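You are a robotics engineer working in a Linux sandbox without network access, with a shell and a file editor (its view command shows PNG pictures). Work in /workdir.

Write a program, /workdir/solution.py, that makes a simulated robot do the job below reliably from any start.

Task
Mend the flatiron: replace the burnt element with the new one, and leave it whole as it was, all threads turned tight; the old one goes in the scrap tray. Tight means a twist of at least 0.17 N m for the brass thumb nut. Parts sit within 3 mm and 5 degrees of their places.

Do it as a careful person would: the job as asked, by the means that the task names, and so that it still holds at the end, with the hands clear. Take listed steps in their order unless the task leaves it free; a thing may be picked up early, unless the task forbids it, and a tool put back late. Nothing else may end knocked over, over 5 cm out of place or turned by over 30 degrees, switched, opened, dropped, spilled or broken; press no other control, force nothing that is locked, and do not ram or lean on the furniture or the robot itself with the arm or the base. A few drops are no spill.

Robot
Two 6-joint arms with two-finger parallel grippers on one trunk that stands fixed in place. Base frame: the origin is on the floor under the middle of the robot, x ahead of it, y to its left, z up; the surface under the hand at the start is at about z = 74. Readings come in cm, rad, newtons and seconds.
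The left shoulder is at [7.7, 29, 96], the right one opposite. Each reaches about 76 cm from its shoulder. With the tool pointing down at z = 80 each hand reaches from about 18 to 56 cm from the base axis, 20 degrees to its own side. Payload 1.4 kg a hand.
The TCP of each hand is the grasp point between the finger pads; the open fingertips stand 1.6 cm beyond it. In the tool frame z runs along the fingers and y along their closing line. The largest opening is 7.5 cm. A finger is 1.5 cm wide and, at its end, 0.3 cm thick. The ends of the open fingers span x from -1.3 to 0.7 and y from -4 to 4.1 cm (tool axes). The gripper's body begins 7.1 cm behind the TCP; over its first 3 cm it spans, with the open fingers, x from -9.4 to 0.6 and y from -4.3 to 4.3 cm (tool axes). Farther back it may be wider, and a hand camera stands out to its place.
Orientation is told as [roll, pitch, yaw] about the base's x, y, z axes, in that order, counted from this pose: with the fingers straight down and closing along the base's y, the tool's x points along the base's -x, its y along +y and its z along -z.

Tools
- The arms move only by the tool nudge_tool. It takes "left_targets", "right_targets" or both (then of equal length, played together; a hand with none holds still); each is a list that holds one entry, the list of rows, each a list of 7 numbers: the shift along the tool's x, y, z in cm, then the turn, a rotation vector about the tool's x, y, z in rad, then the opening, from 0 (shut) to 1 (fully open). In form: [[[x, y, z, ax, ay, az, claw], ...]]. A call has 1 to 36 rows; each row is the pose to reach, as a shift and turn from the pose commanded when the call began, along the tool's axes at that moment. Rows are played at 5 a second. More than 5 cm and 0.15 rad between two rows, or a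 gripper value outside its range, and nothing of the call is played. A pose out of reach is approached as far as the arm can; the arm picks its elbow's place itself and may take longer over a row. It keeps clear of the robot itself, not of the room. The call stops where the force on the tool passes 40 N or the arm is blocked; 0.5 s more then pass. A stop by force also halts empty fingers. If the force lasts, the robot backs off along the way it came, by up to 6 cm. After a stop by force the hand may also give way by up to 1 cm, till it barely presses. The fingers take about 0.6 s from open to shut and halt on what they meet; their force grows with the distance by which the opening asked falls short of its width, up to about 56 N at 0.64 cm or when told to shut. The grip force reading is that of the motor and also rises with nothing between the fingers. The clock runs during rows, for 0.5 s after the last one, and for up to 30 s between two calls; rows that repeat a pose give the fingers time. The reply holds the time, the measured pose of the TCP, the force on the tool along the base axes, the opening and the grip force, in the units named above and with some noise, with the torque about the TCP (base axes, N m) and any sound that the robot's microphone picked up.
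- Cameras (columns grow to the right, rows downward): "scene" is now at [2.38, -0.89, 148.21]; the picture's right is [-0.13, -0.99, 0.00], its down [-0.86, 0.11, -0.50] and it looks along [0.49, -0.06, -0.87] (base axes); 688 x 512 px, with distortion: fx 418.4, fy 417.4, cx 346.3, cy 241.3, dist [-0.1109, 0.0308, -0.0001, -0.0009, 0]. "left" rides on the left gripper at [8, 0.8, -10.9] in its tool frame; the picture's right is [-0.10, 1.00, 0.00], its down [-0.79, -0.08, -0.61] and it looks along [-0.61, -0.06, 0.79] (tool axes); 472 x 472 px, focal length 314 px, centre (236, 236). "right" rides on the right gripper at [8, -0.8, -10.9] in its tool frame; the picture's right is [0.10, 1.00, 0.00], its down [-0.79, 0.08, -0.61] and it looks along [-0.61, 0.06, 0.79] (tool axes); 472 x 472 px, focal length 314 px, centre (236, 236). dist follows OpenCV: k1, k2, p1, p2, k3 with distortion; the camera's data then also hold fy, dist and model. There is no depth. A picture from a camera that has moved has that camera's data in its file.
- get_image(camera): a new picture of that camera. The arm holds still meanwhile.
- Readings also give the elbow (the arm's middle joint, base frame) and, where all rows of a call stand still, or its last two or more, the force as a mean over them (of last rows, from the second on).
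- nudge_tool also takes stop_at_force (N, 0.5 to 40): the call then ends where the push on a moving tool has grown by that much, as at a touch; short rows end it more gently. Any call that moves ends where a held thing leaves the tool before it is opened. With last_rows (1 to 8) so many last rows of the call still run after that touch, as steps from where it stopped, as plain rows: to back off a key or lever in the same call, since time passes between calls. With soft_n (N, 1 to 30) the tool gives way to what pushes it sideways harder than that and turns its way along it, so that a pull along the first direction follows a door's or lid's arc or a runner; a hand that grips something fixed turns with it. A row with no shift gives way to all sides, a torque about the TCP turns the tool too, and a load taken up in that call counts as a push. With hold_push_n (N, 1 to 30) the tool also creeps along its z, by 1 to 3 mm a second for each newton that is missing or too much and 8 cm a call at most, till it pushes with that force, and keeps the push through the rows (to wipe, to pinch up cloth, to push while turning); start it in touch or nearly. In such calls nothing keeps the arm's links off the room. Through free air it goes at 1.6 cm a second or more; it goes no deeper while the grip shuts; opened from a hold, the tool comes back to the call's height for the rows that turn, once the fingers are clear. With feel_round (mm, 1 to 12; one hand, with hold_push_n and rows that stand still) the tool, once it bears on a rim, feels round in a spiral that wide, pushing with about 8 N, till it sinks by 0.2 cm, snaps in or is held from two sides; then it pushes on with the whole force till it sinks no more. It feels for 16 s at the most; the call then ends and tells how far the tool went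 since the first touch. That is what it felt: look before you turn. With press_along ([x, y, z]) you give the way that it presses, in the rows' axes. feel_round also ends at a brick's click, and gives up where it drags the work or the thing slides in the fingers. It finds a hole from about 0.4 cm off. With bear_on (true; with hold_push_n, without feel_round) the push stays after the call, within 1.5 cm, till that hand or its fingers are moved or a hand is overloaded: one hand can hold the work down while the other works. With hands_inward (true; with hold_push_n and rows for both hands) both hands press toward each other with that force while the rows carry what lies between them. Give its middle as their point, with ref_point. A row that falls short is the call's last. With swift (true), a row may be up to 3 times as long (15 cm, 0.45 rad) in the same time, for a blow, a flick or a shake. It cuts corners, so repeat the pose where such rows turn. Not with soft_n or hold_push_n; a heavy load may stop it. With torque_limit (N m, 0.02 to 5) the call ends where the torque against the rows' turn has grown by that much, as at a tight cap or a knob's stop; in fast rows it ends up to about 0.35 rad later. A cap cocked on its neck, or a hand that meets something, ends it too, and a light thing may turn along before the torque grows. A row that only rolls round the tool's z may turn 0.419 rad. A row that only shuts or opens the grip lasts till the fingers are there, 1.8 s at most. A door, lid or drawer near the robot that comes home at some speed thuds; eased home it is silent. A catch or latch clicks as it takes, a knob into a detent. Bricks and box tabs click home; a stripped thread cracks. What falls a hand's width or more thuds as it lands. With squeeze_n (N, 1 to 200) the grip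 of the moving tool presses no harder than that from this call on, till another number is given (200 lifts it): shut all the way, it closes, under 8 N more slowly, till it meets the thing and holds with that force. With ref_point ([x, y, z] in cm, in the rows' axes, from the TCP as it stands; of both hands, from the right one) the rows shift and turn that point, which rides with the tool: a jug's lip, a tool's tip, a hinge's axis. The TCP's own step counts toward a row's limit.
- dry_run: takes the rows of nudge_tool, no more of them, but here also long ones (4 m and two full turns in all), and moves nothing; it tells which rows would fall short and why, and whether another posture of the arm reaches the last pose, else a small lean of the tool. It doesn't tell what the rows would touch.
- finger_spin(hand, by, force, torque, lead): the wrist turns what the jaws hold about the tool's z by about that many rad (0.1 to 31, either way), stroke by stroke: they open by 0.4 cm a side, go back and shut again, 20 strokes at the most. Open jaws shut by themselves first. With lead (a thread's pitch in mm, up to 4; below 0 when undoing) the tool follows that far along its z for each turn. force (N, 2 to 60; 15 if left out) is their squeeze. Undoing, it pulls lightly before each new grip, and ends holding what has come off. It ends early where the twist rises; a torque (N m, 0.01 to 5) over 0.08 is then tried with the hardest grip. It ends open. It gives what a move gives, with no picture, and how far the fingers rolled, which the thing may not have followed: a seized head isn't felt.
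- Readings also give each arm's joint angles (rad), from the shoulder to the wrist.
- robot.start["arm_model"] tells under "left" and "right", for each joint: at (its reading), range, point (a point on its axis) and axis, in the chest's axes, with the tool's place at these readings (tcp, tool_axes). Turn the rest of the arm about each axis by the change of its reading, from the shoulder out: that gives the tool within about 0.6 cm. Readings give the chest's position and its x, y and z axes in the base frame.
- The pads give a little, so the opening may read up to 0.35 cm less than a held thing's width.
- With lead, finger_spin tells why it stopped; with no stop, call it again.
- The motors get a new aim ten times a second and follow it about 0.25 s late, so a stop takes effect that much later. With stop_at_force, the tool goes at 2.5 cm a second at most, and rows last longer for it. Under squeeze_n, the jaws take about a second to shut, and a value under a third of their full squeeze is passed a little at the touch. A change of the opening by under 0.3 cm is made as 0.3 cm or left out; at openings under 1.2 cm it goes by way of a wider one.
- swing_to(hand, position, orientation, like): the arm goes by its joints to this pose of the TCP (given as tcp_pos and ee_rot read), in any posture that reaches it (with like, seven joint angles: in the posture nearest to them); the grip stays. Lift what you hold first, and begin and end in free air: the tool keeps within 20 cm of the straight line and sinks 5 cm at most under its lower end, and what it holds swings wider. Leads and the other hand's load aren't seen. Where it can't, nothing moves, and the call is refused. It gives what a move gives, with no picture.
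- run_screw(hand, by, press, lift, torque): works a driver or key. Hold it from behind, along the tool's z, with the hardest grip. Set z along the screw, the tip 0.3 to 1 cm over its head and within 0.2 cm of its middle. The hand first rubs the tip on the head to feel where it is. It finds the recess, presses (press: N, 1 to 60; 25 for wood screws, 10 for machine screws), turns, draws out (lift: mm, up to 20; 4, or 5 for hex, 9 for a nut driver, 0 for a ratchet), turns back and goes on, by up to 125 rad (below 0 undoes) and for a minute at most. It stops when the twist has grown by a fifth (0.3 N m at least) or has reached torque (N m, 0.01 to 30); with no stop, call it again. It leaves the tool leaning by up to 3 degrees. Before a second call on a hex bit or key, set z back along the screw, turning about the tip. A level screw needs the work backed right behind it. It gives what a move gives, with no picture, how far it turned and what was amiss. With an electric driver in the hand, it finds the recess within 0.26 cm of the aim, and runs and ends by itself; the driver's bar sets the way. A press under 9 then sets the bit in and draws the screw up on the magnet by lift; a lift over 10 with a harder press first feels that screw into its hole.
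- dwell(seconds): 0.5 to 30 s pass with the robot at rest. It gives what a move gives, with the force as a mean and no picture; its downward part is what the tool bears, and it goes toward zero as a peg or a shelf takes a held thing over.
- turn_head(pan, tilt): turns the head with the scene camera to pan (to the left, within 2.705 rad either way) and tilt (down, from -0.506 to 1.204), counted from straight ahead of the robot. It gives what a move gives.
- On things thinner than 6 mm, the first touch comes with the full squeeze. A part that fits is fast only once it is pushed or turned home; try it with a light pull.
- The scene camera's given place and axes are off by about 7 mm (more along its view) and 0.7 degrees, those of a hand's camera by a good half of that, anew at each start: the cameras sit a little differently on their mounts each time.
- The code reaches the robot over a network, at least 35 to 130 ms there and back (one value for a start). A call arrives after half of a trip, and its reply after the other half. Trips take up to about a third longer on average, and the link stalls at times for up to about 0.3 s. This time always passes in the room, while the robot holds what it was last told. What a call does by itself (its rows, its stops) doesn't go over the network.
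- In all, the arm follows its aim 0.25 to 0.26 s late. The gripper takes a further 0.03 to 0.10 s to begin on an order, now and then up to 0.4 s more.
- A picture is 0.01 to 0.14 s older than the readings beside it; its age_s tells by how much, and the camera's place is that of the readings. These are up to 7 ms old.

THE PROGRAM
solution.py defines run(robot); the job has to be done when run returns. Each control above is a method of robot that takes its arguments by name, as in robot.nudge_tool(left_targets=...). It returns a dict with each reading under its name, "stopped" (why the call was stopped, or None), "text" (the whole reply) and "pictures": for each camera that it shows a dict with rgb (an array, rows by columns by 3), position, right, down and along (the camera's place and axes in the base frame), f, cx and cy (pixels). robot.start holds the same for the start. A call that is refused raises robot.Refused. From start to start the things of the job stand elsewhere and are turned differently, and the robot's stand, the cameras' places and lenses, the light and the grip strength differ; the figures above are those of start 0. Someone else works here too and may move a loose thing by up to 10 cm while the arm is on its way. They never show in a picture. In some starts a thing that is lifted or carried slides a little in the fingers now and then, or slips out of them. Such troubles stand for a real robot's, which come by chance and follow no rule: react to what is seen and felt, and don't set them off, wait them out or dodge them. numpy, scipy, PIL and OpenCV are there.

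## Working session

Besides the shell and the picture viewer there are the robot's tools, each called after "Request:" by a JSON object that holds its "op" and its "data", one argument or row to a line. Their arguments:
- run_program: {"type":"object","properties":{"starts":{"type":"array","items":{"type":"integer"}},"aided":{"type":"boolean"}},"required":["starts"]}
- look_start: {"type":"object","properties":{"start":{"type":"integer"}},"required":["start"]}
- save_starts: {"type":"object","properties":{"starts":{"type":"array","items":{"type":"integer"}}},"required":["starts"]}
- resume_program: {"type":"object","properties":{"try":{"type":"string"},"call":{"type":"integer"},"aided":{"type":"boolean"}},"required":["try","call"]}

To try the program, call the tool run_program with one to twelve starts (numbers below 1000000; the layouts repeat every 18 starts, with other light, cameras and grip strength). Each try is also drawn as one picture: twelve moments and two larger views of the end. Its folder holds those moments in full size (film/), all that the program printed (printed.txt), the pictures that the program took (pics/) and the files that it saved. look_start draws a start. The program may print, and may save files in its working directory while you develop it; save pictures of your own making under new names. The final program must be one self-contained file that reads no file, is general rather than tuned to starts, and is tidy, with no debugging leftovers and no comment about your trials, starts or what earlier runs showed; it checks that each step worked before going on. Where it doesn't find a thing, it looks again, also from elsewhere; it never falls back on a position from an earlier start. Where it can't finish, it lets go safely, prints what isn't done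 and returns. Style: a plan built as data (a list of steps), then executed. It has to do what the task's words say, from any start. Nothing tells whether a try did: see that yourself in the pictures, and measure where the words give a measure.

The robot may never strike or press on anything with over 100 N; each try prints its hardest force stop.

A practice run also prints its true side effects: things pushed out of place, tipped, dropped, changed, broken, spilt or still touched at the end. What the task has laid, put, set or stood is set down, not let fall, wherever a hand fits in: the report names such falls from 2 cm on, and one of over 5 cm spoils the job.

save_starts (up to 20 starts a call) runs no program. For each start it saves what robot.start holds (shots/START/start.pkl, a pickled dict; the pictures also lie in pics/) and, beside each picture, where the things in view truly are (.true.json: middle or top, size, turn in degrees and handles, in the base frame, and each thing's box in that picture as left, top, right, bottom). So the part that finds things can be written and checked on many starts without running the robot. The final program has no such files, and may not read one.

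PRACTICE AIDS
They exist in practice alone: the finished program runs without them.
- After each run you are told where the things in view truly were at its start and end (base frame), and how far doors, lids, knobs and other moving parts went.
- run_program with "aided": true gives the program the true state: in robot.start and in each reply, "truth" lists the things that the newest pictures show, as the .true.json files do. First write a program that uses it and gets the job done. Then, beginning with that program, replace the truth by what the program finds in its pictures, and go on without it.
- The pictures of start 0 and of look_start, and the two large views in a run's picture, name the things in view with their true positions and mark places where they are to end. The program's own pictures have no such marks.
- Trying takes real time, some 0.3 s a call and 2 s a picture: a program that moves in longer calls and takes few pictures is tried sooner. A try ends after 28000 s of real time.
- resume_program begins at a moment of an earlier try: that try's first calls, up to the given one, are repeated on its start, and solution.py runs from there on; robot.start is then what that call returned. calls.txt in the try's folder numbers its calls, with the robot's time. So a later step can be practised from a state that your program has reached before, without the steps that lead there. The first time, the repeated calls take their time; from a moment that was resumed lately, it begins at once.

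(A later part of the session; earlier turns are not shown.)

```bash
cd /workdir; cat dev/src/00_head.py dev/src/10_geometry.py dev/src/20_shapes.py dev/src/25_parts.py dev/src/30_vision.py
```

```text
"""Mend the flatiron: strip it, swap the burnt element for the new one and build it up again.

Lengths are in cm, angles in rad. A pose is a 4 x 4 matrix; a step between two poses is a shift
and a rotation vector. The frame of every part of the iron has x toward the tip and its origin
in the part's underside.
"""
import collections
import functools
import itertools

import cv2
import numpy as np
from scipy.optimize import least_squares
from scipy.spatial.transform import Rotation


class Trouble(Exception):
    """A step did not work."""


# ---------------------------------------------------------------------------------- geometry

def vec(*values):
    return np.array(values, float)


def unit(v):
    return v / (np.linalg.norm(v, axis=-1, keepdims=True) + 1e-12)


def wrap(angle):
    return (angle + np.pi) % (2 * np.pi) - np.pi


def pose(position=(0, 0, 0), turn=(0, 0, 0)):
    position, turn = np.broadcast_arrays(np.array(position, float), np.array(turn, float))
    T = np.tile(np.eye(4), position.shape[:-1] + (1, 1))
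    T[..., :3, :3] = Rotation.from_rotvec(turn.reshape(-1, 3).copy()).as_matrix().reshape(turn.shape + (3,))
    T[..., :3, 3] = position
    return T


def flat(x=0., y=0., z=0., yaw=0.):
    x, y, z, yaw = np.broadcast_arrays(x, y, z, yaw)
    return pose(np.stack([x, y, z], -1), np.stack([0 * yaw, 0 * yaw, yaw], -1))


def inverse(T):
    return np.linalg.inv(T)


def apply(T, points):
    return np.asarray(points, float) @ np.swapaxes(T[..., :3, :3], -1, -2) + T[..., None, :3, 3]


def point(T, x=0., y=0., z=0.):
    return T[..., :3, :] @ vec(x, y, z, 1)


def yaw_of(T):
    return np.arctan2(T[..., 1, 0], T[..., 0, 0])


def tilt_of(T):
    return np.arccos(np.clip(T[..., 2, 2], -1, 1))


def upright(T):
    return tilt_of(T) < 0.35


def level(T, z):
    """The upright pose at height z that has the place and the heading of T."""
    return flat(T[0, 3], T[1, 3], z, yaw_of(T))


def raised(T, dz):
    return flat(z=dz) @ T


def step_between(A, B):
    return np.r_[B[:3, 3] - A[:3, 3], Rotation.from_matrix(B[:3, :3] @ A[:3, :3].T).as_rotvec()]


def stepped(T, step):
    """T shifted along the base axes and turned about its own origin."""
    result = pose(turn=step[3:]) @ T
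    result[:3, 3] = T[:3, 3] + step[:3]
    return result


def line(A, B, stride):
    """Poses on the straight way from A, left out, to B."""
    step = step_between(A, B)
    count = int(max(np.linalg.norm(step[:3]) / stride, np.linalg.norm(step[3:]) / 0.12)) + 1
    return [stepped(A, step * (k + 1) / count) for k in range(count)]


def apart(A, B):
    return np.linalg.norm(A[..., :2, 3] - B[..., :2, 3], axis=-1)


def downward(x, y, z, yaw=0., pitch=0., roll=0.):
    """A tool pose with the fingers down; at zero yaw the hand's camera is on the -x side."""
    return flat(x, y, z, yaw) @ pose(turn=(0, pitch, 0)) @ pose(turn=(roll, 0, 0)) @ np.diag([-1., 1, -1, 1])


# ------------------------------------------------------------------------------------ shapes

def disc(x, y, radius):
    angles = np.arange(20) * np.pi / 10
    return np.c_[x + radius * np.cos(angles), y + radius * np.sin(angles)]


def slab(x, y, length, width, corner=0.):
    """A rectangle with rounded corners."""
    arc = np.linspace(0, np.pi / 2, 6) if corner else vec(0)
    return np.vstack([
        vec(x + sx * (length / 2 - corner), y + sy * (width / 2 - corner))
        + corner * np.c_[np.cos(arc + k * np.pi / 2), np.sin(arc + k * np.pi / 2)]
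        for k, (sx, sy) in enumerate([(1, 1), (-1, 1), (-1, -1), (1, -1)])])


def boat(stations, half_widths):
    side = np.c_[stations, half_widths]
    return np.vstack([side * [1, -1], side[::-1]])


class Prism:
    """A convex upright prism; without height it is a mark or the mouth of a hole.

    Its `edges` are those that show in a picture: the far and the near rim of the top,
    the foot, and the upright sides. `shade` is the look of its top.
    """

    def __init__(self, outline, bottom, top, edges="far near foot sides", shade=None):
        self.outline, self.bottom, self.top, self.edges, self.shade = outline, bottom, top, edges, shade
        sides = np.roll(outline, -1, 0) - outline
        lengths = np.linalg.norm(sides, axis=1)
        self.normals = unit(sides)[:, ::-1] * [1, -1]
        self.limits = (self.normals * outline).sum(1)
        count = int(np.clip(lengths.sum() / 0.35, 14, 200))
        along = (np.arange(count) + 0.5) * lengths.sum() / count
        self.side = np.searchsorted(np.cumsum(lengths), along)
        self.tangents = np.c_[unit(sides)[self.side], np.zeros(count)]
        rest = along - (np.cumsum(lengths) - lengths)[self.side]
        self.rim = outline[self.side] + rest[:, None] * self.tangents[:, :2]

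    def outside(self, points):
        """How far points lie outside the outline."""
        return (points[..., :2] @ self.normals.T - self.limits).max(-1)

    def contour(self, eye):
        """Points of the edges that face an eye or stand out against the background, with tangents."""
        ahead = self.normals @ eye[:2] - self.limits
        height = self.top - self.bottom
        rim = np.c_[self.rim, np.full(len(self.rim), self.top)]
        wall = ahead[self.side] * height / ((eye - rim) ** 2).sum(1)
        top = np.where(wall > 0, "near" in self.edges, "far" in self.edges)
        foot = ((wall > 0.008) | (eye[2] < self.bottom)) & ("foot" in self.edges)
        points, tangents = [rim[top], rim[foot] - [0, 0, height]], [self.tangents[top], self.tangents[foot]]
        if "sides" in self.edges:
            heights = np.arange(self.bottom + 0.2, self.top - 0.1, 0.3)
            for corner in self.outline[(ahead > 0) != np.roll(ahead > 0, 1)]:
                points.append(np.c_[np.tile(corner, (len(heights), 1)), heights])
                tangents.append(np.tile([0., 0, 1], (len(heights), 1)))
        return np.vstack(points), np.vstack(tangents)

    def hides(self, points, eye):
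        normals = np.vstack([np.c_[self.normals, np.zeros(len(self.normals))], [0, 0, 1], [0, 0, -1]])
        room = np.r_[self.limits, self.top, -self.bottom] - 0.02 - points @ normals.T
        rate = (eye - points) @ normals.T + 1e-9
        enter = np.where(rate < 0, room / rate, 0).max(1)
        return enter < np.where(rate > 0, room / rate, 1).min(1)

    def moved(self, T, shown=True):
        outline = self.outline @ flat(yaw=yaw_of(T))[:2, :2].T + T[:2, 3]
        return Prism(outline, self.bottom + T[2, 3], self.top + T[2, 3], *([self.edges, self.shade] if shown else [""]))

    def corners(self):
        return np.array([(x, y, z) for x, y in self.outline for z in (self.bottom, self.top)])

    def face(self):
        """Points spread over the top."""
        middle, rim = self.rim.mean(0), self.rim[::len(self.rim) // 10]
        spots = np.vstack([middle + share * (rim - middle) for share in (0.5, 0.8)])
        return np.c_[spots, np.full(len(spots), self.top)]


class Wire:
    """A chain of straight edges that hides nothing."""

    def __init__(self, corners):
        legs = [np.linspace(a, b, 5 + int(np.linalg.norm(b - a) / 0.2))[1:-1] for a, b in zip(corners, corners[1:])]
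        self.points = np.vstack(legs)
        self.tangents = unit(np.vstack([np.gradient(leg, axis=0) for leg in legs]))

    def contour(self, eye):
        return self.points, self.tangents

    def hides(self, points, eye):
        return np.zeros(len(points), bool)


def hidden(shape, points, eye):
    return np.any([prism.hides(points, eye) for prism in shape], axis=0)


def contour(shape, eye):
    """The edge points of a list of prisms that an eye can see, and their tangents."""
    points, tangents = (np.vstack(column) for column in zip(*(prism.contour(eye) for prism in shape)))
    seen = ~hidden(shape, points, eye)
    return points[seen], tangents[seen]


# ------------------------------------------------------------------------------------- parts

FRONT_STUD, REAR_STUD, SHAFT, BLOCK = 3.7, -5.7, -1.0, -8.2
STUDS, STUD_TOP, THREAD, PITCH = (FRONT_STUD, REAR_STUD), 12.0, 0.6, 0.1


def stud_holes(z, radius=0.38):
    return [Prism(disc(x, 0, radius), z, z) for x in STUDS]


def element_shape(shade, edges="far foot"):
    sheet = boat((-9.48, -7.59, -4.48, -1.21, 2.01, 4.96, 7.42, 9.13), (4.17, 4.46, 4.56, 4.36, 3.73, 2.66, 1.29, 0.02))
    return [Prism(sheet, 0, 0.3, edges, shade), Prism(slab(BLOCK, 0, 1.67, 3.3, 0.2), 0.3, 1.75, "far near"),
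            *(Prism(disc(BLOCK, y, 0.33), 1.75, 1.95, "far near") for y in (-0.9, 0.9)), *stud_holes(0.3, 0.35)]


SOLE = boat((-10.21, -7.7, -4.39, -1.18, 2.06, 4.99, 7.75, 10.2), (4.81, 5.23, 5.32, 5.11, 4.48, 3.45, 1.95, 0.06))
PLATE = boat((-7.0, -4.48, -1.2, 1.98, 4.95, 7.45, 8.96), (4.39, 4.49, 4.28, 3.68, 2.57, 1.18, 0.02))
COVER = boat((-10.23, -9.99, -7.59, -4.45, -1.2, 2.09, 4.99, 7.76, 10.14),
             (4.6, 4.87, 5.24, 5.33, 5.13, 4.49, 3.45, 1.99, 0.15))
NUT = [Prism(disc(0, 0, 1.16), 1.45, 1.62, "far near", "brass"), Prism(disc(0, 0, 0.33), 1.62, 1.62),
       Prism(disc(0, 0, 1.2), 0.48, 1.45, "foot sides"), Prism(disc(0, 0, 0.65), 0, 0.48, "foot")]
SHAPES = {
    "board": [Prism(slab(0, 0, 82, 32), -0.9, 0, "far near", "wood")],
    "tray": [Prism(slab(0, 0, 21.5, 12.5, 0.75), 0, 2.65, "far near", "red")],
    "soleplate": [Prism(SOLE, 0, 0.8, "far near", "grey"),
                  *(Prism(disc(x, 0, 0.29), 0.8, 11.9, "sides") for x in STUDS),
                  *(Prism(disc(x, 0, 0.2), 11.9, STUD_TOP, "far near") for x in STUDS)],
    "burnt element": element_shape("dull"),
    "new element": element_shape("grey"),
    "plate": [Prism(PLATE, 0, 0.8, "far foot", "slate"), Prism(slab(SHAFT, 0, 3.55, 3.55), 0.8, 1.6, "foot"),
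              *stud_holes(0.8)],
    "thermostat": [Prism(disc(0, 0, 1.0), 1.4, 1.7, "far foot", "brass"), Prism(disc(0, 0, 0.38), 1.7, 4.3, ""),
                   Prism(slab(0, 0, 2.8, 2.8), 0, 1.4, "far near")],
    "cover": [Prism(COVER, 0, 3.41, "far near", "grey"), Prism(slab(-1.07, 0, 12.96, 4.6, 1.5), 3.41, 4.6, "far near"),
              *stud_holes(4.6), Prism(disc(SHAFT, 0, 0.55), 4.6, 4.6)],
    "knob": [Prism(disc(0, 0, 1.98), 0.07, 1.19, "far foot", "red"), Prism(disc(0, 0, 0.46), 1.19, 1.19)],
    "handle": [Prism(slab(-1.25, 0, 13.48, 2.56, 1.27), 3.38, 4.94, "far foot", "dark"),
               *(Prism(disc(x, 0, 1.13), 0, 3.38, "foot sides") for x in STUDS), *stud_holes(5.2, 0.59)],
    "front nut": NUT,
    "rear nut": NUT,
}
SEATS = {"burnt element": flat(z=0.8), "new element": flat(z=0.8), "plate": flat(z=1.1), "cover": flat(z=0.8),
         "thermostat": flat(SHAFT, z=1.9), "knob": flat(SHAFT, z=5.4), "handle": flat(z=5.4),
         "front nut": flat(FRONT_STUD, z=10.6), "rear nut": flat(REAR_STUD, z=10.6)}
UNDER_PLATE, IN_PLATE = (inverse(SEATS["plate"]) @ SEATS[name] for name in ("burnt element", "thermostat"))

# How far above its seat a part meets the studs, the shaft or the pocket, and its weight in N.
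ENTRY = {"burnt element": 11.2, "new element": 11.2, "plate": 10.9, "thermostat": 0.8, "cover": 8.0, "knob": 0.8,
         "handle": 6.6, "front nut": 1.4, "rear nut": 1.4}
WEIGHT = {"soleplate": 5., "burnt element": 0.5, "new element": 0.5, "plate": 3.7, "thermostat": 0.3, "cover": 1.8,
          "knob": 0.1, "handle": 0.7, "front nut": 0.2, "rear nut": 0.2}

# The room that a loose thing takes up; that of the board is the leaflet behind it.
ROUGH = boat((-10.2, 2, 10.2), (5.3, 5.0, 0.7))
BULK = {
    "robot": [Prism(slab(-10, 0, 50, 90), 0, 90), Prism(slab(-12.5, 0, 50, 74), 90, 200)],
    "board": [Prism(slab(0, 27 + 0.58 * low, 42, 21), 0, high)
              for low, high in itertools.pairwise((0, 3, 7, 10, 14, 18, 27))],
    "sticks": [Prism(slab(-2.3, 0, 12, 10), 0, 0.8)],
    "tray": SHAPES["tray"],
    "soleplate": [Prism(ROUGH, 0, 4.6), Prism(slab(-1.2, 0, 13.6, 4), 4.6, 12.6)],
    "burnt element": [Prism(ROUGH * 0.92, 0, 2)],
    "new element": [Prism(ROUGH * 0.92, 0, 2)],
    "plate": [Prism(ROUGH * [1.02, 0.9], -0.3, 2), Prism(slab(SHAFT, 0, 4, 4), 2, 5.1)],
    "thermostat": [Prism(slab(0, 0, 3.5, 3.5), 0, 4.3)],
    "cover": [Prism(ROUGH, 0, 4.6)],
    "knob": [Prism(slab(0, 0, 4.5, 4.5), 0, 1.3)],
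    "handle": [Prism(slab(-1.25, 0, 13.5, 4.5), 0, 5.2)],
    "front nut": [Prism(slab(0, 0, 3.5, 3.5), 0, 1.6)],
    "rear nut": [Prism(slab(0, 0, 3.5, 3.5), 0, 1.6)],
}
FLOOR, STICK_HEIGHT, TRAY_FLOOR = 74.9, 0.8, 0.35

NUTS = ("front nut", "rear nut")
ROUND = ("knob", *NUTS)
SMALL = ("thermostat", *ROUND)
NARROW = ("handle", *SMALL)

# A nut that has fallen stands upright, leans, stands on its rim or lies on its head.
NUT_LIES = np.array([pose((0, 0, height), (0, tilt, 0)) @ flat(z=-1.05)
                     for tilt, height in ((0, 1.05), (0.7, 1.2), (np.pi / 2, 1.2), (np.pi, 0.57))])


class Hold(collections.namedtuple("Hold", "spot yaw pitch width opening")):
    """A way to grip a part: where the pads touch, how the hand is turned, and the fingers' gaps."""

    @property
    def tool(self):
        return downward(*self.spot, self.yaw, self.pitch) @ pose((0, 0, -1.0))


# The first hold of a part is the one that keeps the hand clear of the studs.
ACROSS, ALONG = np.pi, np.pi / 2
ELEMENT_HOLDS = [Hold((BLOCK, 0, 1.25), ACROSS, 0.1, 3.3, 5.0), Hold((BLOCK, 0, 1.25), ALONG, 0, 1.67, 3.4)]
NUT_HOLDS = [Hold((0, 0, z), yaw, pitch, 2.4, 3.8)
             for z, yaw, pitch in ((1.15, ALONG, 0), (1.15, ACROSS, 0), (0.65, ACROSS, np.pi))]
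HOLDS = {
    "soleplate": [Hold((SHAFT, 0, 9.5), ACROSS, 0, 2.56, 4.4)],
    "burnt element": ELEMENT_HOLDS,
    "new element": ELEMENT_HOLDS,
    "plate": [Hold((SHAFT, 0.1, 1.45), ALONG, 0.2, 3.58, 5.0), Hold((SHAFT, 0, 1.45), ACROSS, 0, 3.58, 5.2)],
    "thermostat": [Hold((0, 0, 1.6), yaw, pitch, 2.8, 4.4) for yaw, pitch in ((ALONG, 0.2), (ACROSS, 0))],
    "cover": [Hold((SHAFT, 0, 4.3), ACROSS, 0, 4.5, 6.2)],
    "knob": [Hold((0, 0, 0.9), yaw, 0, 3.9, 5.6) for yaw in (ACROSS, ALONG)],
    "handle": [Hold((SHAFT, 0, 4.1), ACROSS, 0, 2.56, 4.2)],
    "front nut": NUT_HOLDS,
    "rear nut": NUT_HOLDS,
}

# The fingers are spread between the burnt element's terminals and the plate's block; that shifts both.
WEDGE = Hold((-5, 0.1, 1.7), ALONG, 0.17, 6.0, 2.6)
PRIED = {"plate": flat(1.4), "burnt element": flat(-0.8)}


# ------------------------------------------------------------------------------------ vision

class Picture:
    """A camera's picture with the camera's pose; `free` marks what the gripper doesn't hide."""

    def __init__(self, data, eye=None):
        self.rgb = cv2.GaussianBlur(np.asarray(data["rgb"], np.float32), (0, 0), 0.6)
        self.focal = vec(data["f"], data.get("fy", data["f"]))
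        self.centre = vec(data["cx"], data["cy"]) - 0.5
        self.dist = data.get("dist", np.zeros(5))
        self.given = self.given_pose(data)
        self.eye = self.given if eye is None else eye
        self.free = np.pad(np.ones(np.array(self.rgb.shape[:2]) - 6, np.uint8), 3)

    @staticmethod
    def given_pose(data):
        axes = np.array([data["right"], data["down"], data["along"]]).T
        return pose(data["position"], Rotation.from_matrix(axes).as_rotvec())

    def project(self, points):
        local = (points - self.eye[:3, 3]) @ self.eye[:3, :3]
        x, y = np.moveaxis(local[..., :2] / np.maximum(local[..., 2:], 0.5), -1, 0)
        k1, k2, p1, p2, k3 = self.dist
        r2 = np.minimum(x * x + y * y, 2)
        radial = 1 + r2 * (k1 + r2 * (k2 + r2 * k3))
        bent = [x * radial + 2 * p1 * x * y + p2 * (r2 + 2 * x * x),
                y * radial + 2 * p2 * x * y + p1 * (r2 + 2 * y * y)]
        return np.stack(bent, -1) * self.focal + self.centre

    def blank(self, points):
        """Leave out the part of the picture that the hull of these points covers."""
        hull = cv2.convexHull(self.project(points).round().astype(np.int32))
        cv2.fillConvexPoly(self.free, hull, 0)
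        cv2.polylines(self.free, [hull], True, 0, 5)

    def sample(self, pixels, image=None):
        grid = np.array(pixels, np.float32, ndmin=3)
        values = cv2.remap(self.rgb if image is None else image, grid, None, cv2.INTER_LINEAR,
                           borderMode=cv2.BORDER_REPLICATE)
        return values if np.ndim(pixels) == 3 else values[0]

    def shows(self, points):
        return self.sample(self.project(points), self.free) > 0

    def brightness(self):
        return np.median(self.rgb.max(-1)[self.free > 0])

    def nearest_edges(self, points, tangents, reach):
        """Seek an edge across each tangent: its pixel, its normal and its clearness from 0 to 1."""
        pixels = self.project(points)
        along = unit(self.project(points + 0.01 * tangents) - pixels)
        across = along[:, ::-1] * [1, -1]
        offsets = np.arange(-np.ceil(reach) - 1.5, np.ceil(reach) + 1.6, 0.5)
        line = pixels[:, None] + offsets[:, None] * across[:, None]
        colour = sum(self.sample(line + k * along[:, None]) for k in (-1, 0, 1)) / 3
        slope = np.linalg.norm(colour[:, 2:] - colour[:, :-2], axis=2)
        contrast = (slope / (colour[:, 1:-1].mean(2) + 40))[:, 1:-1]
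        before, here, after = slope[:, :-2], slope[:, 1:-1], slope[:, 2:]
        offsets = offsets[2:-2]
        merit = ((here >= before) & (here > after)) * contrast / (contrast + 0.3)
        best = np.arange(len(points)), np.argmax(merit * np.exp(-(offsets / reach) ** 2), axis=1)
        finer = 0.25 * (after - before)[best] / np.maximum((2 * here - before - after)[best], 1e-6)
        clear = (merit[best] > 0) * np.clip((contrast[best] - 0.025) / 0.06, 0, 1)
        return pixels + (offsets[best[1]] + np.clip(finer, -0.5, 0.5))[:, None] * across, across, clear


def shade_map(rgb, shade, usual):
    """How well colours suit a shade, from 0 to 1; `usual` is the picture's middle brightness."""
    bright = rgb.max(-1) / usual
    vivid = (rgb.max(-1) - rgb.min(-1)) / (rgb.max(-1) + 8)
    red = (0.6 - (rgb[..., 1] + 5) / (rgb[..., 0] + 5)) / 0.1
    grey = (0.36 - vivid) / 0.1
    terms = {"red": [red], "brass": [(vivid - 0.55) / 0.12, 1.5 - red], "grey": [grey], "dark": [(0.6 - bright) / 0.2],
             "slate": [grey, (1 - bright) / 0.2], "dull": [(0.9 - bright) / 0.2, 1 - red],
             "wood": [(vivid - 0.25) / 0.1, 1 - red, (bright - 0.6) / 0.3]}[shade]
    return np.clip(np.min(terms, axis=0), 0, 1)


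def plan_view(picture, middle, half, cell):
    """A level plane as seen from above: its colours, and its edges as complex numbers at twice their angle."""
    x, y = np.meshgrid(*[np.arange(-half, half + 1) * cell] * 2)
    points = middle + np.stack([x, y, 0 * x], -1)
    pixels_per_cell = picture.focal[0] * cell / np.linalg.norm(middle - picture.eye[:3, 3])
    rgb = picture.sample(picture.project(points), cv2.GaussianBlur(picture.rgb, (0, 0), 0.45 * pixels_per_cell))
    free = cv2.erode(picture.shows(points).astype(np.uint8), np.ones((3, 3), np.uint8))
    slope = (cv2.Sobel(rgb, -1, 1, 0) + 1j * cv2.Sobel(rgb, -1, 0, 1)) / 4
    edges = (slope ** 2).sum(-1) / (rgb.mean(-1) + 40) ** 2
    return rgb, (free * edges / (np.abs(edges) + 0.02)).astype(np.complex64), free


def search(shape, guess, picture, radius, turn, lie=np.eye(4)):
    """The likeliest spots of a shape in this lie, within a radius and a turn of a guess, with scores up to 1."""
    size = max(np.linalg.norm(apply(lie, prism.corners())[:, :2], axis=1).max() for prism in shape)
    cell = max(size / 45, 0.08, np.linalg.norm(guess[:3, 3] - picture.eye[:3, 3]) / picture.focal[0])
    shifts, margin = int(radius / cell) + 1, int(size / cell) + 2
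    view = functools.cache(lambda z: plan_view(picture, guess[:3, 3] + [0, 0, z], shifts + margin, cell))
    shades = functools.cache(lambda z, shade: shade_map(view(z)[0], shade, picture.brightness()) * view(z)[2])

    def window(image, spot):
        column, row = np.round(spot[:2] / cell).astype(int) + margin
        return image[row:row + 2 * shifts + 1, column:column + 2 * shifts + 1]

    found = []
    for yaw in yaw_of(guess) + np.linspace(-turn, turn, 2 * int(np.ceil(turn * size / cell / 1.5)) + 1):
        eye, turned = point(inverse(flat(*guess[:3, 3], yaw) @ lie) @ picture.eye), flat(yaw=yaw) @ lie
        points, tangents = (apply(turned, column) for column in contour(shape, eye))
        chosen = np.flatnonzero(np.abs(tangents[:, 2]) < 0.5)[::1 + len(points) // 130]
        outline = sum(window(view(round(spot[2], 1))[1], spot) * -complex(x, -y) ** 2
                      for spot, (x, y, _) in zip(points[chosen], tangents[chosen]))
        faces = [window(shades(round(spot[2], 1), prism.shade), spot) for prism in shape if prism.shade
                 for spot in apply(turned, prism.face()[~hidden(shape, prism.face(), eye)])]
        score = 0.7 * outline.real / len(chosen) + 0.3 * sum(faces) / max(len(faces), 1)
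        for _ in range(3):
            row, column = np.unravel_index(score.argmax(), score.shape)
            place = guess[:3, 3] + cell * vec(column - shifts, row - shifts, 0)
            found.append((score[row, column], flat(*place, yaw)))
            score[max(row - 4, 0):row + 5, max(column - 4, 0):column + 5] = -1
    best = []
    for score, T in sorted(found, key=lambda entry: -entry[0]):
        if all(np.linalg.norm(step_between(T, other) * np.repeat([1, size], 3)) > 4 * cell for _, other in best):
            best.append((score, T))
        if len(best) == 3:
            break
    return best


def fit(shape, guess, pictures, spread, reaches=(6, 4, 3, 2, 2, 1.5), start=None):
    """Draw a shape onto the edges in pictures; `spread` is how far each freedom may be off the guess.

    Gives the pose, the share of the edge points in view that lie on an edge, and the share in view.
    """
    T = guess if start is None else start
    prior = 1 / np.array(spread, float) ** 2
    for reach in reaches:
        slopes, misses, clear, in_view = [], [], [], []
        for picture in pictures:
            points, tangents = contour(shape, point(inverse(T) @ picture.eye))
            shown = picture.shows(apply(T, points))
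            in_view.extend(shown)
            if shown.any():
                points, tangents = points[shown], tangents[shown]
                edges, across, clearness = picture.nearest_edges(apply(T, points), tangents @ T[:3, :3].T, reach)
                moved = picture.project(apply(T @ pose(*np.split(1e-4 * np.eye(7, 6), 2, axis=1)), points))
                miss = ((edges - moved) * across).sum(-1)
                slopes.append((miss[6] - miss[:6]).T / 1e-4)
                misses.append(miss[6])
                clear.append(clearness)
        if not misses:
            return T, 0., 0.
        J, miss, clear = np.vstack(slopes), np.concatenate(misses), np.concatenate(clear)
        off, step = step_between(np.eye(4), inverse(guess) @ T), np.zeros(6)
        for scale in (0.6, 0.4, 0.3):
            weight = clear / (1 + ((miss - J @ step) / (scale * reach)) ** 2)
            step = np.linalg.solve(J.T * weight @ J + np.diag(prior), J.T @ (weight * miss) - prior * off)
        T = T @ pose(step[:3], step[3:])
    return T, np.mean(clear * (np.abs(miss - J @ step) < 1.2)), np.mean(in_view)
```

```bash
cd /workdir; cat dev/src/50_bench.py
```

```text
# --------------------------------------------------------------------------------- the bench

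@functools.cache
def footprint(name):
    """Points spread over the underside of the room that a thing takes up."""
    prism = BULK[name][0]
    spots = np.vstack([prism.outline, prism.rim[4::9], 0.35 * prism.rim[::16] + 0.65 * prism.rim.mean(0)])
    return np.c_[spots, np.full(len(spots), prism.bottom)]


def clearance(points, prisms):
    """The least distance of each set of points from the prisms."""
    return np.min([np.maximum(prism.outside(points), points[..., 2] - prism.top).min(-1) for prism in prisms], axis=0)


class Bench:
    """The robot and what it knows: the `places` of the loose things, the `seats` of the parts
    that ride on a `carrier`, and the `spots` that are kept free to lay things on."""

    def __init__(self, robot):
        self.robot = robot
        self.arms = self.right, self.left = Arm(robot, "right"), Arm(robot, "left")
        self.scene_error, self.levelling = np.eye(4), np.eye(4)
        self.places, self.spots, self.home, self.lost = {"robot": np.eye(4)}, {}, None, None
        self.carrier = {name: "soleplate" for name in SEATS if name != "new element"}
        self.seats = dict(SEATS)
        self.attach("thermostat", "plate")
        self.random = np.random.default_rng(0)

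    def root(self, name):
        return self.root(self.carrier[name]) if name in self.carrier else name

    def members(self, name):
        """A loose thing and the parts that ride on it."""
        return [name] + [rider for rider in self.carrier if self.root(rider) == name]

    def on_root(self, name):
        return self.on_root(self.carrier[name]) @ self.seats[name] if name in self.carrier else np.eye(4)

    def pose_of(self, name):
        return self.places[self.root(name)] @ self.on_root(name)

    def on_iron(self, name, place, within=1.5):
        """Whether a part at this place is in or above its seat."""
        return name in SEATS and apart(place, self.places["soleplate"] @ SEATS[name]) < within

    def shape(self, name, only=None):
        """A loose thing with its riders. The thermostat, which has play, or all but `only` just hide the rest."""
        shown = {only} if only else {name} | SEATS.keys() - {"thermostat"}
        return [prism.moved(self.on_root(member), member in shown)
                for member in self.members(name) for prism in SHAPES[member]]

    def attach(self, name, carrier="soleplate", height=0.):
        self.places.pop(name, None)
        self.carrier[name] = carrier
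        self.seats[name] = inverse(SEATS.get(carrier, np.eye(4))) @ raised(SEATS[name], height)

    def detach(self, name):
        self.places[name] = self.pose_of(name)
        self.carrier.pop(name, None)

    def obstacles(self, *ignored, spots=()):
        ignored = {*ignored, *(arm.held for arm in self.arms)}
        return [prism.moved(T) for name, T in [*self.places.items(), *spots] if name not in ignored
                for prism in BULK[name]]

    def random_spots(self, count):
        return self.places["board"] @ flat(*self.random.uniform([-39, -14, 0, -2], [39, 14, 0, 2], (count, 4)).T)

    def support(self, name, spots):
        """How far the bearing part of a thing lies inside the board's edge."""
        core = footprint(name) * [0.75, 0.6, 1] - [1.5, 0, 0]
        return -SHAPES["board"][0].outside(apply(inverse(self.places["board"]) @ spots, core)).max(-1)


# ---------------------------------------------------------------------------------- planning

AMPLE = 2.5
BENEATH = {"new element": "sticks", "plate": "burnt element", "burnt element": "tray"}


def reach_ease(bench, arm, tools, lift=5.):
    wrist_room = clearance(apply(inverse(bench.places["board"]), arm.wrist(tools)), BULK["board"])
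    return np.min([arm.leeway(tools), arm.leeway(raised(tools, lift)), wrist_room], axis=0)


def hold_ease(bench, arm, name, hold, places):
    """The margin, of reach and of room, with which a hand can take a thing at these places."""
    tools = places @ hold.tool
    hull = hand_hull(hold.opening)
    rooms = [clearance(apply(tools, hull), bench.obstacles(name, BENEATH.get(name))),
             apply(tools, hull[hull[:, 2] < -4.5])[..., 2].min(-1) - FLOOR]
    return np.minimum(np.min([reach_ease(bench, arm, tools), *rooms], axis=0), AMPLE)


def grips(bench, name):
    return [(arm, hold._replace(yaw=hold.yaw - flip, pitch=hold.pitch + lean)) for arm in bench.arms
            for hold in HOLDS[name] for flip in (0, np.pi) for lean in 0.12 * np.arange(-8, 8)]


def grip_eases(bench, name, places):
    """How well each grip suits each place; the fingers should point down and have to close level."""
    return np.array([hold_ease(bench, arm, name, hold, places) - (np.pi - tilt_of(places @ hold.tool))
                     - 10 * (places @ hold.tool)[:, 2, 1] ** 2 for arm, hold in grips(bench, name)])


def move_eases(bench, name, ends, places):
    """For each of the ends, how well the best grip serves for a move between it and each place."""
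    between = grip_eases(bench, name, places)
    return np.array([np.minimum(between, end[:, None]).max(0) for end in grip_eases(bench, name, np.array(ends)).T])


def free_spots(bench, name):
    spots = bench.random_spots(6000)
    room = np.minimum(bench.support(name, spots), clearance(apply(spots, footprint(name)), bench.obstacles(name)))
    if room.max() < 0.7:
        raise Trouble(f"there is no room for the {name}")
    return spots[room >= np.clip(room.max() - 0.7, 0.7, 2)][:300]


def work_at(name):
    """The tool poses, each with its gap and lift, that the right hand takes up at a thing's spot."""
    if name == "soleplate":
        return [(SEATS[part] @ HOLDS[part][0].tool, HOLDS[part][0].opening, STUD_TOP + 3.5 - SEATS[part][2, 3])
                for part in SEATS]
    hold = HOLDS[name][0]
    prying = [(WEDGE.tool, WEDGE.width, 5.), (PRIED["plate"] @ hold.tool, hold.opening, 5.)]
    return [(hold.tool, hold.opening, 5.)] + prying * (name == "plate")


@functools.cache
def claim(name):
    """Points on a thing at its spot and on the hand that works there."""
    points = [apply(tool, hand_hull(gap)) for tool, gap, _ in work_at(name)]
    if name == "soleplate":
        points.append(np.c_[disc(SHAFT, 0, 11.5) * [1.4, 1], np.full(20, 19.5)])
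    return np.unique(np.vstack([footprint(name), *points]), axis=0)


def work_ease(bench, name, spots, obstacles):
    """The margin, of reach and of room, with which the right hand can work on a thing at these spots."""
    reaches = [reach_ease(bench, bench.right, spots @ tool, lift) for tool, _, lift in work_at(name)]
    rooms = [bench.support(name, spots), clearance(apply(spots, claim(name)), obstacles)]
    return np.minimum(np.min(reaches + rooms, axis=0), AMPLE)


def work_spots(bench, name, obstacles):
    spots = bench.random_spots(12000)
    spots = spots[np.minimum(bench.right.leeway(spots @ work_at(name)[0][0]), bench.support(name, spots)) > 0][:1500]
    ease = work_ease(bench, name, spots, obstacles)
    if not np.any(ease > 0):
        raise Trouble(f"there is no room for the {name}")
    return spots[ease > min(ease.max() - 0.8, 0)]


def best_spot(bench, name, options, spots, ignored):
    """The option that leaves the most margin beside the spots of the other things, and that margin."""
    others = [(other, spot) for other, spot in spots.items() if other != name]
    ease = work_ease(bench, name, options, bench.obstacles(ignored, spots=others))
    for other, spot in others:
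        ease = np.minimum(ease, clearance(apply(inverse(options) @ spot, claim(other)), BULK[name]))
    return options[ease.argmax()], ease.max()


def spot_for(bench, name):
    """The spot kept for a thing, or a new one if something lies there now."""
    obstacles = bench.obstacles(name)
    if name not in bench.spots or work_ease(bench, name, bench.spots[name], obstacles) < 0:
        bench.spots[name] = best_spot(bench, name, work_spots(bench, name, obstacles), bench.spots, name)[0]
    return bench.spots[name]


def lay_out(bench, choices, fixed):
    """Give each thing a spot, then let them shuffle apart; gives the least margin and the spots."""
    spots, margins = dict(fixed), {}
    for shuffle in np.geomspace(2.5, 0.4, 9):
        for name in (name for name in choices if name not in fixed):
            tried = bench.random.choice(choices[name], 50)
            if name in spots:
                shifts = bench.random.normal(0, shuffle, (50, 4)) * [1, 1, 0, 0.1]
                tried = np.vstack([[spots[name]], spots[name] @ flat(*shifts.T), tried])
            spots[name], margins[name] = best_spot(bench, name, tried, spots, "soleplate")
        if min(margins.values()) >= AMPLE:
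            break
    return min(margins.values()), spots


def arrange(bench):
    """Choose where the iron is worked on, at best where it stands, and where its parts wait."""
    obstacles, iron, element = bench.obstacles("soleplate"), bench.places["soleplate"], bench.places["new element"]
    choices = {name: work_spots(bench, name, obstacles)
               for name in ("soleplate", "plate", "cover", "new element", "handle", "knob", "front nut", "rear nut")}
    for name in ("soleplate", "new element"):
        direct, = move_eases(bench, name, [bench.places[name]], choices[name][:300])
        choices[name] = choices[name][:300][direct > direct.max() - 0.6]
    at_hand = hold_ease(bench, bench.right, "new element", ELEMENT_HOLDS[0], element) > 0.5
    may_stay, best = work_ease(bench, "soleplate", iron, obstacles) > 1, 0.
    for attempt in range(16):
        stays = may_stay and attempt < 2
        margin, spots = lay_out(bench, choices, dict([("new element", element)] * int(at_hand)
                                                     + [("soleplate", iron)] * int(stays)))
        if margin + stays / 2 > best:
            best, bench.spots = margin + stays / 2, spots
        if best > 2:
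            break
    if not bench.spots:
        raise Trouble("there is no room to work on the board")


def needed_lift(bench, points):
    """How far each set of points has to rise to pass over the board and everything on it."""
    tops = [np.where(prism.outside(points) < (1.8 if prism.top < FLOOR + 15 else 0), prism.top, FLOOR)
            for prism in bench.obstacles()]
    return np.maximum(np.max(tops - points[..., 2], axis=(0, -1)) + 1.8, 0)


def direct_ways(arm, goal):
    """Poses on the straight line to a goal, and on the curve along which the joints turn evenly."""
    curve = arm.forward(np.linspace(arm.joints(arm.aim), arm.joints(goal), 41))
    headings = np.unwrap(yaw_of(curve))
    turn = headings[-1] - headings[0]
    lean = step_between(arm.aim, flat(yaw=-turn) @ goal)[3:]
    straight = flat(yaw=np.linspace(0, turn, 41)) @ pose(turn=np.linspace(0, lean, 41)) @ arm.aim
    straight[:, :3, 3] = np.linspace(point(arm.aim), point(goal), 41)
    return straight, curve


def route(bench, arm, goal):
    """A low and short way from straight over the tool to straight over a goal. Loads stay over the board."""
    ways, early = [], np.interp(np.arange(41), [0, 8, 32], [0, 1, 0])[:, None]
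    for size, direct in itertools.product(np.linspace(0, 9, 25), direct_ways(arm, goal)):
        first, last = detours = bench.random.normal(0, size, (2, 3)) * [1, 1, 0] * bench.random.integers(0, 2, (2, 1))
        way = pose(early * first + early[::-1] * last) @ direct
        lift = np.pad(needed_lift(bench, arm.hull(way)), 1)
        lift = np.max([lift[:-2], lift[1:-1], lift[2:]], axis=0)
        way = raised(way, np.minimum(np.maximum.accumulate(lift), np.maximum.accumulate(lift[::-1])[::-1]))
        strain = max(0.2 - arm.leeway(way).min(), 0)
        overhang = max(1 - bench.support(arm.held, way @ arm.grasp).min(), 0) if arm.held else 0
        ways.append((way[:, 2, 3].mean() + 0.3 * np.linalg.norm(detours, axis=1).sum() + 10 * strain + overhang, way))
        if strain + overhang == 0 and lift.max() < max(lift[0], lift[-1], 4) + 1:
            break
    way = min(ways, key=lambda entry: entry[0])[1]
    if arm.leeway(way).min() < -2 or arm.leeway(goal) < -0.5:
        raise Trouble(f"the {arm.name} hand has no free way")
    return way


def travel(bench, arm, goal):
    """Move a hand through free air; the other one first gets out of the way."""
    if goal is not arm.rest:
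        withdraw(bench, *(other for other in bench.arms if other is not arm))
    way, pace = route(bench, arm, goal), 2.5 if arm.held else 4.
    if way[0][2, 3] > arm.aim[2, 3] + 1:
        arm.follow(line(arm.aim, way[0], 2.))
    arm.swing(way, pace)
    if way[-1][2, 3] > goal[2, 3] + 0.2:
        arm.follow(line(arm.aim, goal, 2.))


def withdraw(bench, *arms):
    for arm in arms or bench.arms:
        if arm.miss(arm.rest) > 3:
            travel(bench, arm, arm.rest)
```

```bash
cd /workdir; cat dev/src/70_handling.py
```

```text
# ---------------------------------------------------------------------------------- handling

ALL_ROUND = flat(yaw=np.arange(24) * np.pi / 12)


def over(bench, name, tool):
    """A tool pose raised till the fingers are clear of the thing that a part belongs to."""
    root = bench.root(name)
    top = bench.places[root][2, 3] + BULK[root][-1].top
    return raised(tool, max(top + 3.6 - tool[2, 3], 4.5))


def look_down_on(bench, arm, name, tool):
    """See where a loose thing is from just above a tool pose, which is given in the thing's frame."""
    expected = bench.places[name]
    travel(bench, arm, over(bench, name, expected @ tool))
    if not glance(bench, arm, name):
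        locate(bench, arm, name)
        if apart(bench.places[name], expected) > 2:
            raise Trouble(f"the {name} has been moved")
        travel(bench, arm, over(bench, name, bench.places[name] @ tool))


def reach_for(bench, arm, name, hold):
    """Set the open fingers round a part, after a last look."""
    root, arm.opening = bench.root(name), hold.opening
    look_down_on(bench, arm, root, inverse(bench.places[root]) @ bench.pose_of(name) @ hold.tool)
    tool = bench.pose_of(name) @ hold.tool
    arm.glide(over(bench, name, tool), 0.35)
    arm.glide(tool)


def grip(bench, arm, name, hold, squeeze):
    """Shut the fingers on a part; if their tips catch something wider beneath it, try a little higher."""
    for _ in range(3):
        arm.set_fingers(0, squeeze)
        excess = arm.gap - hold.width
        if abs(excess) < 0.4:
            return
        arm.set_fingers(hold.opening)
        if excess < 0:
            break
        arm.glide(raised(arm.pose, 0.3), 0.1)
    bench.lost = arm, name
    raise Trouble(f"the fingers missed the {name}")


def lift(bench, arm, name, hold):
    """Raise a gripped part off the board or off the studs."""
    bench.detach(name)
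    on_iron = bench.on_iron(name, bench.places[name])
    rise, arm.origin = (ENTRY[name] + 2.2, None) if on_iron else (3., bench.places[name])
    arm.held, arm.hold, arm.grasp = name, hold, inverse(arm.pose) @ bench.places[name]
    arm.grasp = flat(y=-point(arm.grasp, *hold.spot)[1]) @ arm.grasp
    goal, weight = raised(arm.pose, rise), sum(WEIGHT[member] for member in bench.members(name))
    arm.follow([raised(arm.pose, 0.3)] * int(1 + weight / 2), load=weight)
    arm.glide(goal, 0.6)


def take(bench, arm, name, hold):
    reach_for(bench, arm, name, hold)
    grip(bench, arm, name, hold, 200 if name == "soleplate" else 45)
    lift(bench, arm, name, hold)
    return check_grasp(bench, arm)


def lower(arm, place, axis, slack):
    """Bring the held thing down along an axis till it stands, within `slack` of the height of a place."""
    def height():
        return axis @ point(arm.pose @ arm.grasp - place, *arm.hold.spot)

    stalls = 0
    while height() > -slack - 0.5 and stalls < 8:
        before = height()
        drop = 0.7 if stalls else np.clip(before - 0.2, 0.7, 1.6)
        arm.steer(pose((before - drop) * axis) @ place @ inverse(arm.grasp), pace=0.6)
        if before - height() > 0.3 * drop and arm.pressure < 0.95:
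            stalls = 0
        elif height() < slack:
            return
        else:
            stalls += 1
            arm.jiggle(0.3 + 0.06 * stalls, stalls)
    raise Trouble(f"the {arm.held} doesn't come to rest in its place")


def let_go(bench, arm):
    """Open the fingers without dragging the thing or wedging them between the studs, and rise clear."""
    name = arm.held
    arm.follow([arm.pose] * int(1 + arm.load / 2), load=0.)
    if name not in bench.carrier:
        bench.places[name] = arm.pose @ arm.grasp
    arm.held = None
    arm.set_fingers(arm.hold.opening)
    if arm.gap < arm.opening - 0.25:
        arm.set_fingers((arm.gap + arm.hold.width) / 2)
    arm.glide(over(bench, name, arm.pose), 0.6)


def set_down(bench, arm, place):
    travel(bench, arm, raised(place @ inverse(arm.grasp), 3.))
    check_grasp(bench, arm)
    lower(arm, place, vec(0, 0, 1), 1.2)
    let_go(bench, arm)


def move(bench, name, place):
    """Bring a loose thing to a place with one grip, and see that it is there."""
    ends = np.array([bench.places[name], place])
    ease = grip_eases(bench, name, ends).min(1)
    arm, hold = grips(bench, name)[np.argmax(ease + bench.random.normal(0, 0.05, len(ease)))]
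    if hold_ease(bench, arm, name, hold, ends).min() < -1.5:
        raise Trouble(f"no hand can move the {name}")
    take(bench, arm, name, hold)
    set_down(bench, arm, place)
    if name in NUTS or not glance(bench, arm, name):
        locate(bench, arm, name)
    if apart(bench.places[name], place) > 1.5 or not upright(inverse(place) @ bench.places[name]):
        raise Trouble(f"the {name} isn't as it was put")


def carry(bench, name, goal, lie=np.eye(4)):
    """Bring a loose thing to a goal; if no grip serves both ends, it stops at a free spot in this `lie`."""
    if name in ROUND and upright(bench.places[name]):
        alike = bench.places[name] @ ALL_ROUND
        bench.places[name] = alike[move_eases(bench, name, [goal], alike).argmax()]
    direct = move_eases(bench, name, [bench.places[name]], goal[None]).max()
    if direct < 0.3:
        stops = free_spots(bench, name) @ lie
        ease = move_eases(bench, name, [bench.places[name], goal], stops)
        if ease.min(0).max() > direct + 0.1:
            move(bench, name, stops[np.argmax(ease.min(0) + 0.05 * ease.max(0) - 0.005 * apart(stops, goal))])
    move(bench, name, goal)


def pull_clear(bench, name):
    """If a tumbled nut lies in a tight place, grip it whichever way there is room for the hand and draw it out."""
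    alike = level(bench.places[name] @ flat(z=1.05), FLOOR) @ ALL_ROUND
    ease = grip_eases(bench, name, alike)
    if grip_eases(bench, name, bench.places[name][None]).max() > min(ease.max() - 0.2, 0.3):
        return
    best, turn = np.unravel_index(ease.argmax(), ease.shape)
    (arm, hold), start = grips(bench, name)[best], alike[turn]
    ends = ALL_ROUND @ flat(5) @ inverse(ALL_ROUND) @ start
    room = np.minimum(bench.support(name, ends), clearance(apply(ends, footprint(name)), bench.obstacles(name)))
    end = ends[np.argmax(room + hold_ease(bench, arm, name, hold, ends))]
    arm.opening, bench.lost = hold.opening + 0.8, (arm, name)
    travel(bench, arm, over(bench, name, start @ hold.tool))
    arm.glide(start @ hold.tool)
    arm.set_fingers(0, 8)
    arm.glide(raised(end @ hold.tool, 0.1), 0.3)
    arm.set_fingers(hold.opening)
    bench.places[name] = end
    locate(bench, arm, name)
    bench.lost = None


def lay_aside(bench, name):
    """Bring a loose part to its spot. A nut that has tumbled is first turned upright, from one lie to the next."""
    if name in NUTS and not upright(bench.places[name]):
        pull_clear(bench, name)
    while name in NUTS and not upright(bench.places[name]):
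        now = np.abs(tilt_of(NUT_LIES) - tilt_of(bench.places[name])).argmin()
        spots = free_spots(bench, name)
        ease = np.min([grip_eases(bench, name, spots @ lie) for lie in NUT_LIES[[now, now - 1]]], axis=0).max(0)
        spot = spots[np.argmax(ease - 0.02 * apart(spots, bench.spots[name]))]
        carry(bench, name, spot @ NUT_LIES[now - 1], NUT_LIES[now])
    carry(bench, name, spot_for(bench, name))


def depth_on_studs(bench, arm):
    """How far the held part has gone down past the tips of the studs, the shaft's tip or the pocket's rim."""
    part = inverse(bench.places["soleplate"] @ SEATS[arm.held]) @ arm.pose @ arm.grasp
    return ENTRY[arm.held] - max(point(part, x)[2] for x in ([0] if arm.held in SMALL else STUDS))


def sight_shaft(seat, picture):
    """The knob's seat as the tip of the shaft shows it, for the thermostat has play."""
    tip = [Prism(disc(0, 0, 0.3), ENTRY["knob"], ENTRY["knob"])]
    trials = [fit(tip, seat, [picture], [0.3, 0.3, 1e-3, 1e-4, 1e-4, 1e-4], (2, 2, 1.5, 1.5), seat @ flat(x, y))
              for x, y in itertools.product((0, -0.12, 0.12), repeat=2)]
    shifts = [point(inverse(seat) @ T) for T, share, in_view in trials if share * in_view > 0.7]
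    return seat @ pose(np.median(shifts, axis=0)) if shifts else seat


def hover_over_seat(bench, arm):
    """Bring the held part over its seat, and give that. A narrow part leaves the camera a view of the iron."""
    name = arm.held
    height = ENTRY[name] + 1.5 * arm.hold.width if name in SMALL else STUD_TOP + 2.5 - SEATS[name][2, 3]
    travel(bench, arm, bench.places["soleplate"] @ raised(SEATS[name], height) @ inverse(arm.grasp))
    picture = check_grasp(bench, arm)
    for prism in SHAPES[name]:
        picture.blank(apply(picture.tool @ arm.grasp, prism.corners()))
    if name in NARROW and not recognise(bench, "soleplate", [picture], 1.5, 0.12):
        bench.lost = arm, "soleplate"
        raise Trouble("the iron isn't where it was")
    seat = bench.places["soleplate"] @ SEATS[name]
    return sight_shaft(seat, picture) if name == "knob" else seat


def touch_tips(arm, seat, height):
    """Bring the held part down on the tips from a height above them; gives the aim for the way back."""
    target = seat @ flat(z=ENTRY[arm.held]) @ inverse(arm.grasp)
    arm.glide(raised(target, height), 0.09)
    hover = raised(arm.aim, 0.4)
    arm.steer(raised(target, -0.9), pace=0.35)
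    return hover


def feel_tip(bench, arm, seat):
    """Rest a held part just beside its way in. That tells how deep it lies in the fingers."""
    hover = touch_tips(arm, pose(0.48 * arm.pose[:3, 1]) @ seat, 0.7)
    arm.grasp = flat(z=-depth_on_studs(bench, arm)) @ arm.grasp
    arm.follow(line(arm.aim, hover, 1.))
    check_grasp(bench, arm)


def dab(bench, arm, seat):
    """Try to start the held part over a seat; tells where it came down and whether it went on."""
    hover = touch_tips(arm, seat, 0.4)
    check_grasp(bench, arm)
    landing = arm.pose @ arm.grasp
    if depth_on_studs(bench, arm) < 0.45:
        arm.jiggle(0.3, bench.random.uniform(0, np.pi), 2)
        check_grasp(bench, arm)
    if depth_on_studs(bench, arm) > 0.45:
        return arm.pose @ arm.grasp, True
    arm.follow(line(arm.aim, hover, 1.))
    check_grasp(bench, arm)
    return landing, False


def catch_chance(misses):
    return 0.85 * np.exp(-(np.linalg.norm(misses, axis=-1) / 0.15) ** 4)


def thread_on(bench, name):
    """Fetch a part and dab it on the tips, each time where it is likeliest to go on; gives its seat as felt."""
    arm, hold, place = bench.right, HOLDS[name][0], bench.places[name]
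    if not upright(place) or hold_ease(bench, arm, name, hold, place) < -0.1:
        lay_aside(bench, name)
    if name not in NARROW:
        look_down_on(bench, arm, "soleplate", SEATS[name] @ hold.tool)
    take(bench, arm, name, hold)
    offsets = np.array(list(itertools.product(np.linspace(-0.4, 0.4, 21), repeat=2)))
    odds, drift = np.exp(-(offsets ** 2).sum(1) / 0.02), np.zeros(2)
    for _ in range(4 if name in NARROW else 2):
        seat, odds = hover_over_seat(bench, arm), np.sqrt(odds)
        if name in ("thermostat", *NUTS):
            feel_tip(bench, arm, seat)
        for _ in range(5):
            best = offsets[np.argmax(catch_chance(offsets[:, None] - offsets) @ odds)]
            landing, went_on = dab(bench, arm, seat @ flat(*best - drift))
            landed = point(inverse(seat) @ landing)[:2]
            if went_on:
                return seat @ flat(*landed)
            odds *= 1 - catch_chance(offsets - landed)
            drift += 0.5 * (landed - best)
    raise Trouble(f"the {name} doesn't go on")


# -------------------------------------------------------------------------------------- nuts

SWEEP, TIGHT, WRIST_SPRING = 1.7, 0.33, 7.2


def nut_hold(bench, name, turn):
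    """The hold on a nut with the wrist turned so far from its middle."""
    nut = bench.pose_of(name)
    heading = np.arctan2(*(nut[:3, 3] - bench.right.base[:3, 3])[1::-1])
    return NUT_HOLDS[0]._replace(yaw=heading + turn - yaw_of(nut))


def wrist_turn(bench, name):
    return wrap(yaw_of(bench.right.aim) - yaw_of(bench.pose_of(name) @ nut_hold(bench, name, 0).tool))


def turn_wrist(bench, name, end):
    start = wrist_turn(bench, name)
    first, *aims = (bench.pose_of(name) @ nut_hold(bench, name, turn).tool
                    for turn in np.linspace(start, end, int(abs(end - start) / 0.35) + 2))
    bench.right.follow(line(bench.right.aim, first, 2.)[:-1] + aims, swift=True)


def turns_out(bench, name):
    return (bench.seats[name] - SEATS[name])[2, 3] / PITCH


def stroke(bench, name, end, squeeze):
    """Grip a nut and turn it as far as the wrist goes."""
    grip(bench, bench.right, name, NUT_HOLDS[0], squeeze)
    turns = turns_out(bench, name) + 0.99 * (end - wrist_turn(bench, name)) / (2 * np.pi)
    bench.seats[name] = raised(SEATS[name], np.clip(PITCH * turns, 0, THREAD))
    turn_wrist(bench, name, end)


def wind_back(bench, name, end):
    """Let a nut go, turn the wrist back, and see whether the iron has shifted."""
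    arm = bench.right
    arm.set_fingers(NUT_HOLDS[0].opening)
    turn_wrist(bench, name, end)
    place, share, _ = fit(bench.shape("soleplate"), bench.places["soleplate"], [arm.photograph()],
                          [0.1, 0.1, 1e-3, 1e-4, 1e-4, 0.02], (12, 8, 6, 4, 3, 2))
    if share > 0.5:
        bench.places["soleplate"] = place


def comes_away(arm):
    """Try a gripped nut with a light pull."""
    start = arm.pose
    for _ in range(2):
        arm.follow(line(arm.aim, raised(arm.aim, 0.7), 0.4))
        if arm.pressure < -0.9:
            break
    return arm.pose[2, 3] - start[2, 3] > 0.7


def unscrew(bench, name):
    arm = bench.right
    reach_for(bench, arm, name, nut_hold(bench, name, -SWEEP))
    for _ in range(20):
        stroke(bench, name, SWEEP, 25)
        if turns_out(bench, name) > THREAD / PITCH - 0.01 and comes_away(arm):
            bench.seats[name] = inverse(bench.places["soleplate"]) @ arm.pose @ inverse(NUT_HOLDS[0].tool)
            return lift(bench, arm, name, NUT_HOLDS[0])
        wind_back(bench, name, -SWEEP)
    raise Trouble(f"the {name} doesn't come off")


def turn_tight(bench, name):
    """Bear on a nut, so that the iron stays, and turn it in small steps; tells whether it got tight."""
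    arm = bench.right
    grip(bench, arm, name, NUT_HOLDS[0], 200)
    arm.follow(line(arm.aim, raised(arm.pose, -1.3), 0.7))
    twists = [0., 0.]
    while np.mean(twists[-2:]) < TIGHT and wrist_turn(bench, name) > -SWEEP:
        step = np.clip(0.5 * (TIGHT + 0.03 - max(twists[-2:])), 0.03, 0.13)
        arm.follow([stepped(arm.aim, vec(0, 0, 0, 0, 0, -step))])
        twists.append((arm.twist + WRIST_SPRING * step_between(arm.aim, arm.pose)[5]) / 2)
    arm.follow(line(arm.aim, arm.pose, 0.7))
    return np.mean(twists[-2:]) >= TIGHT
```

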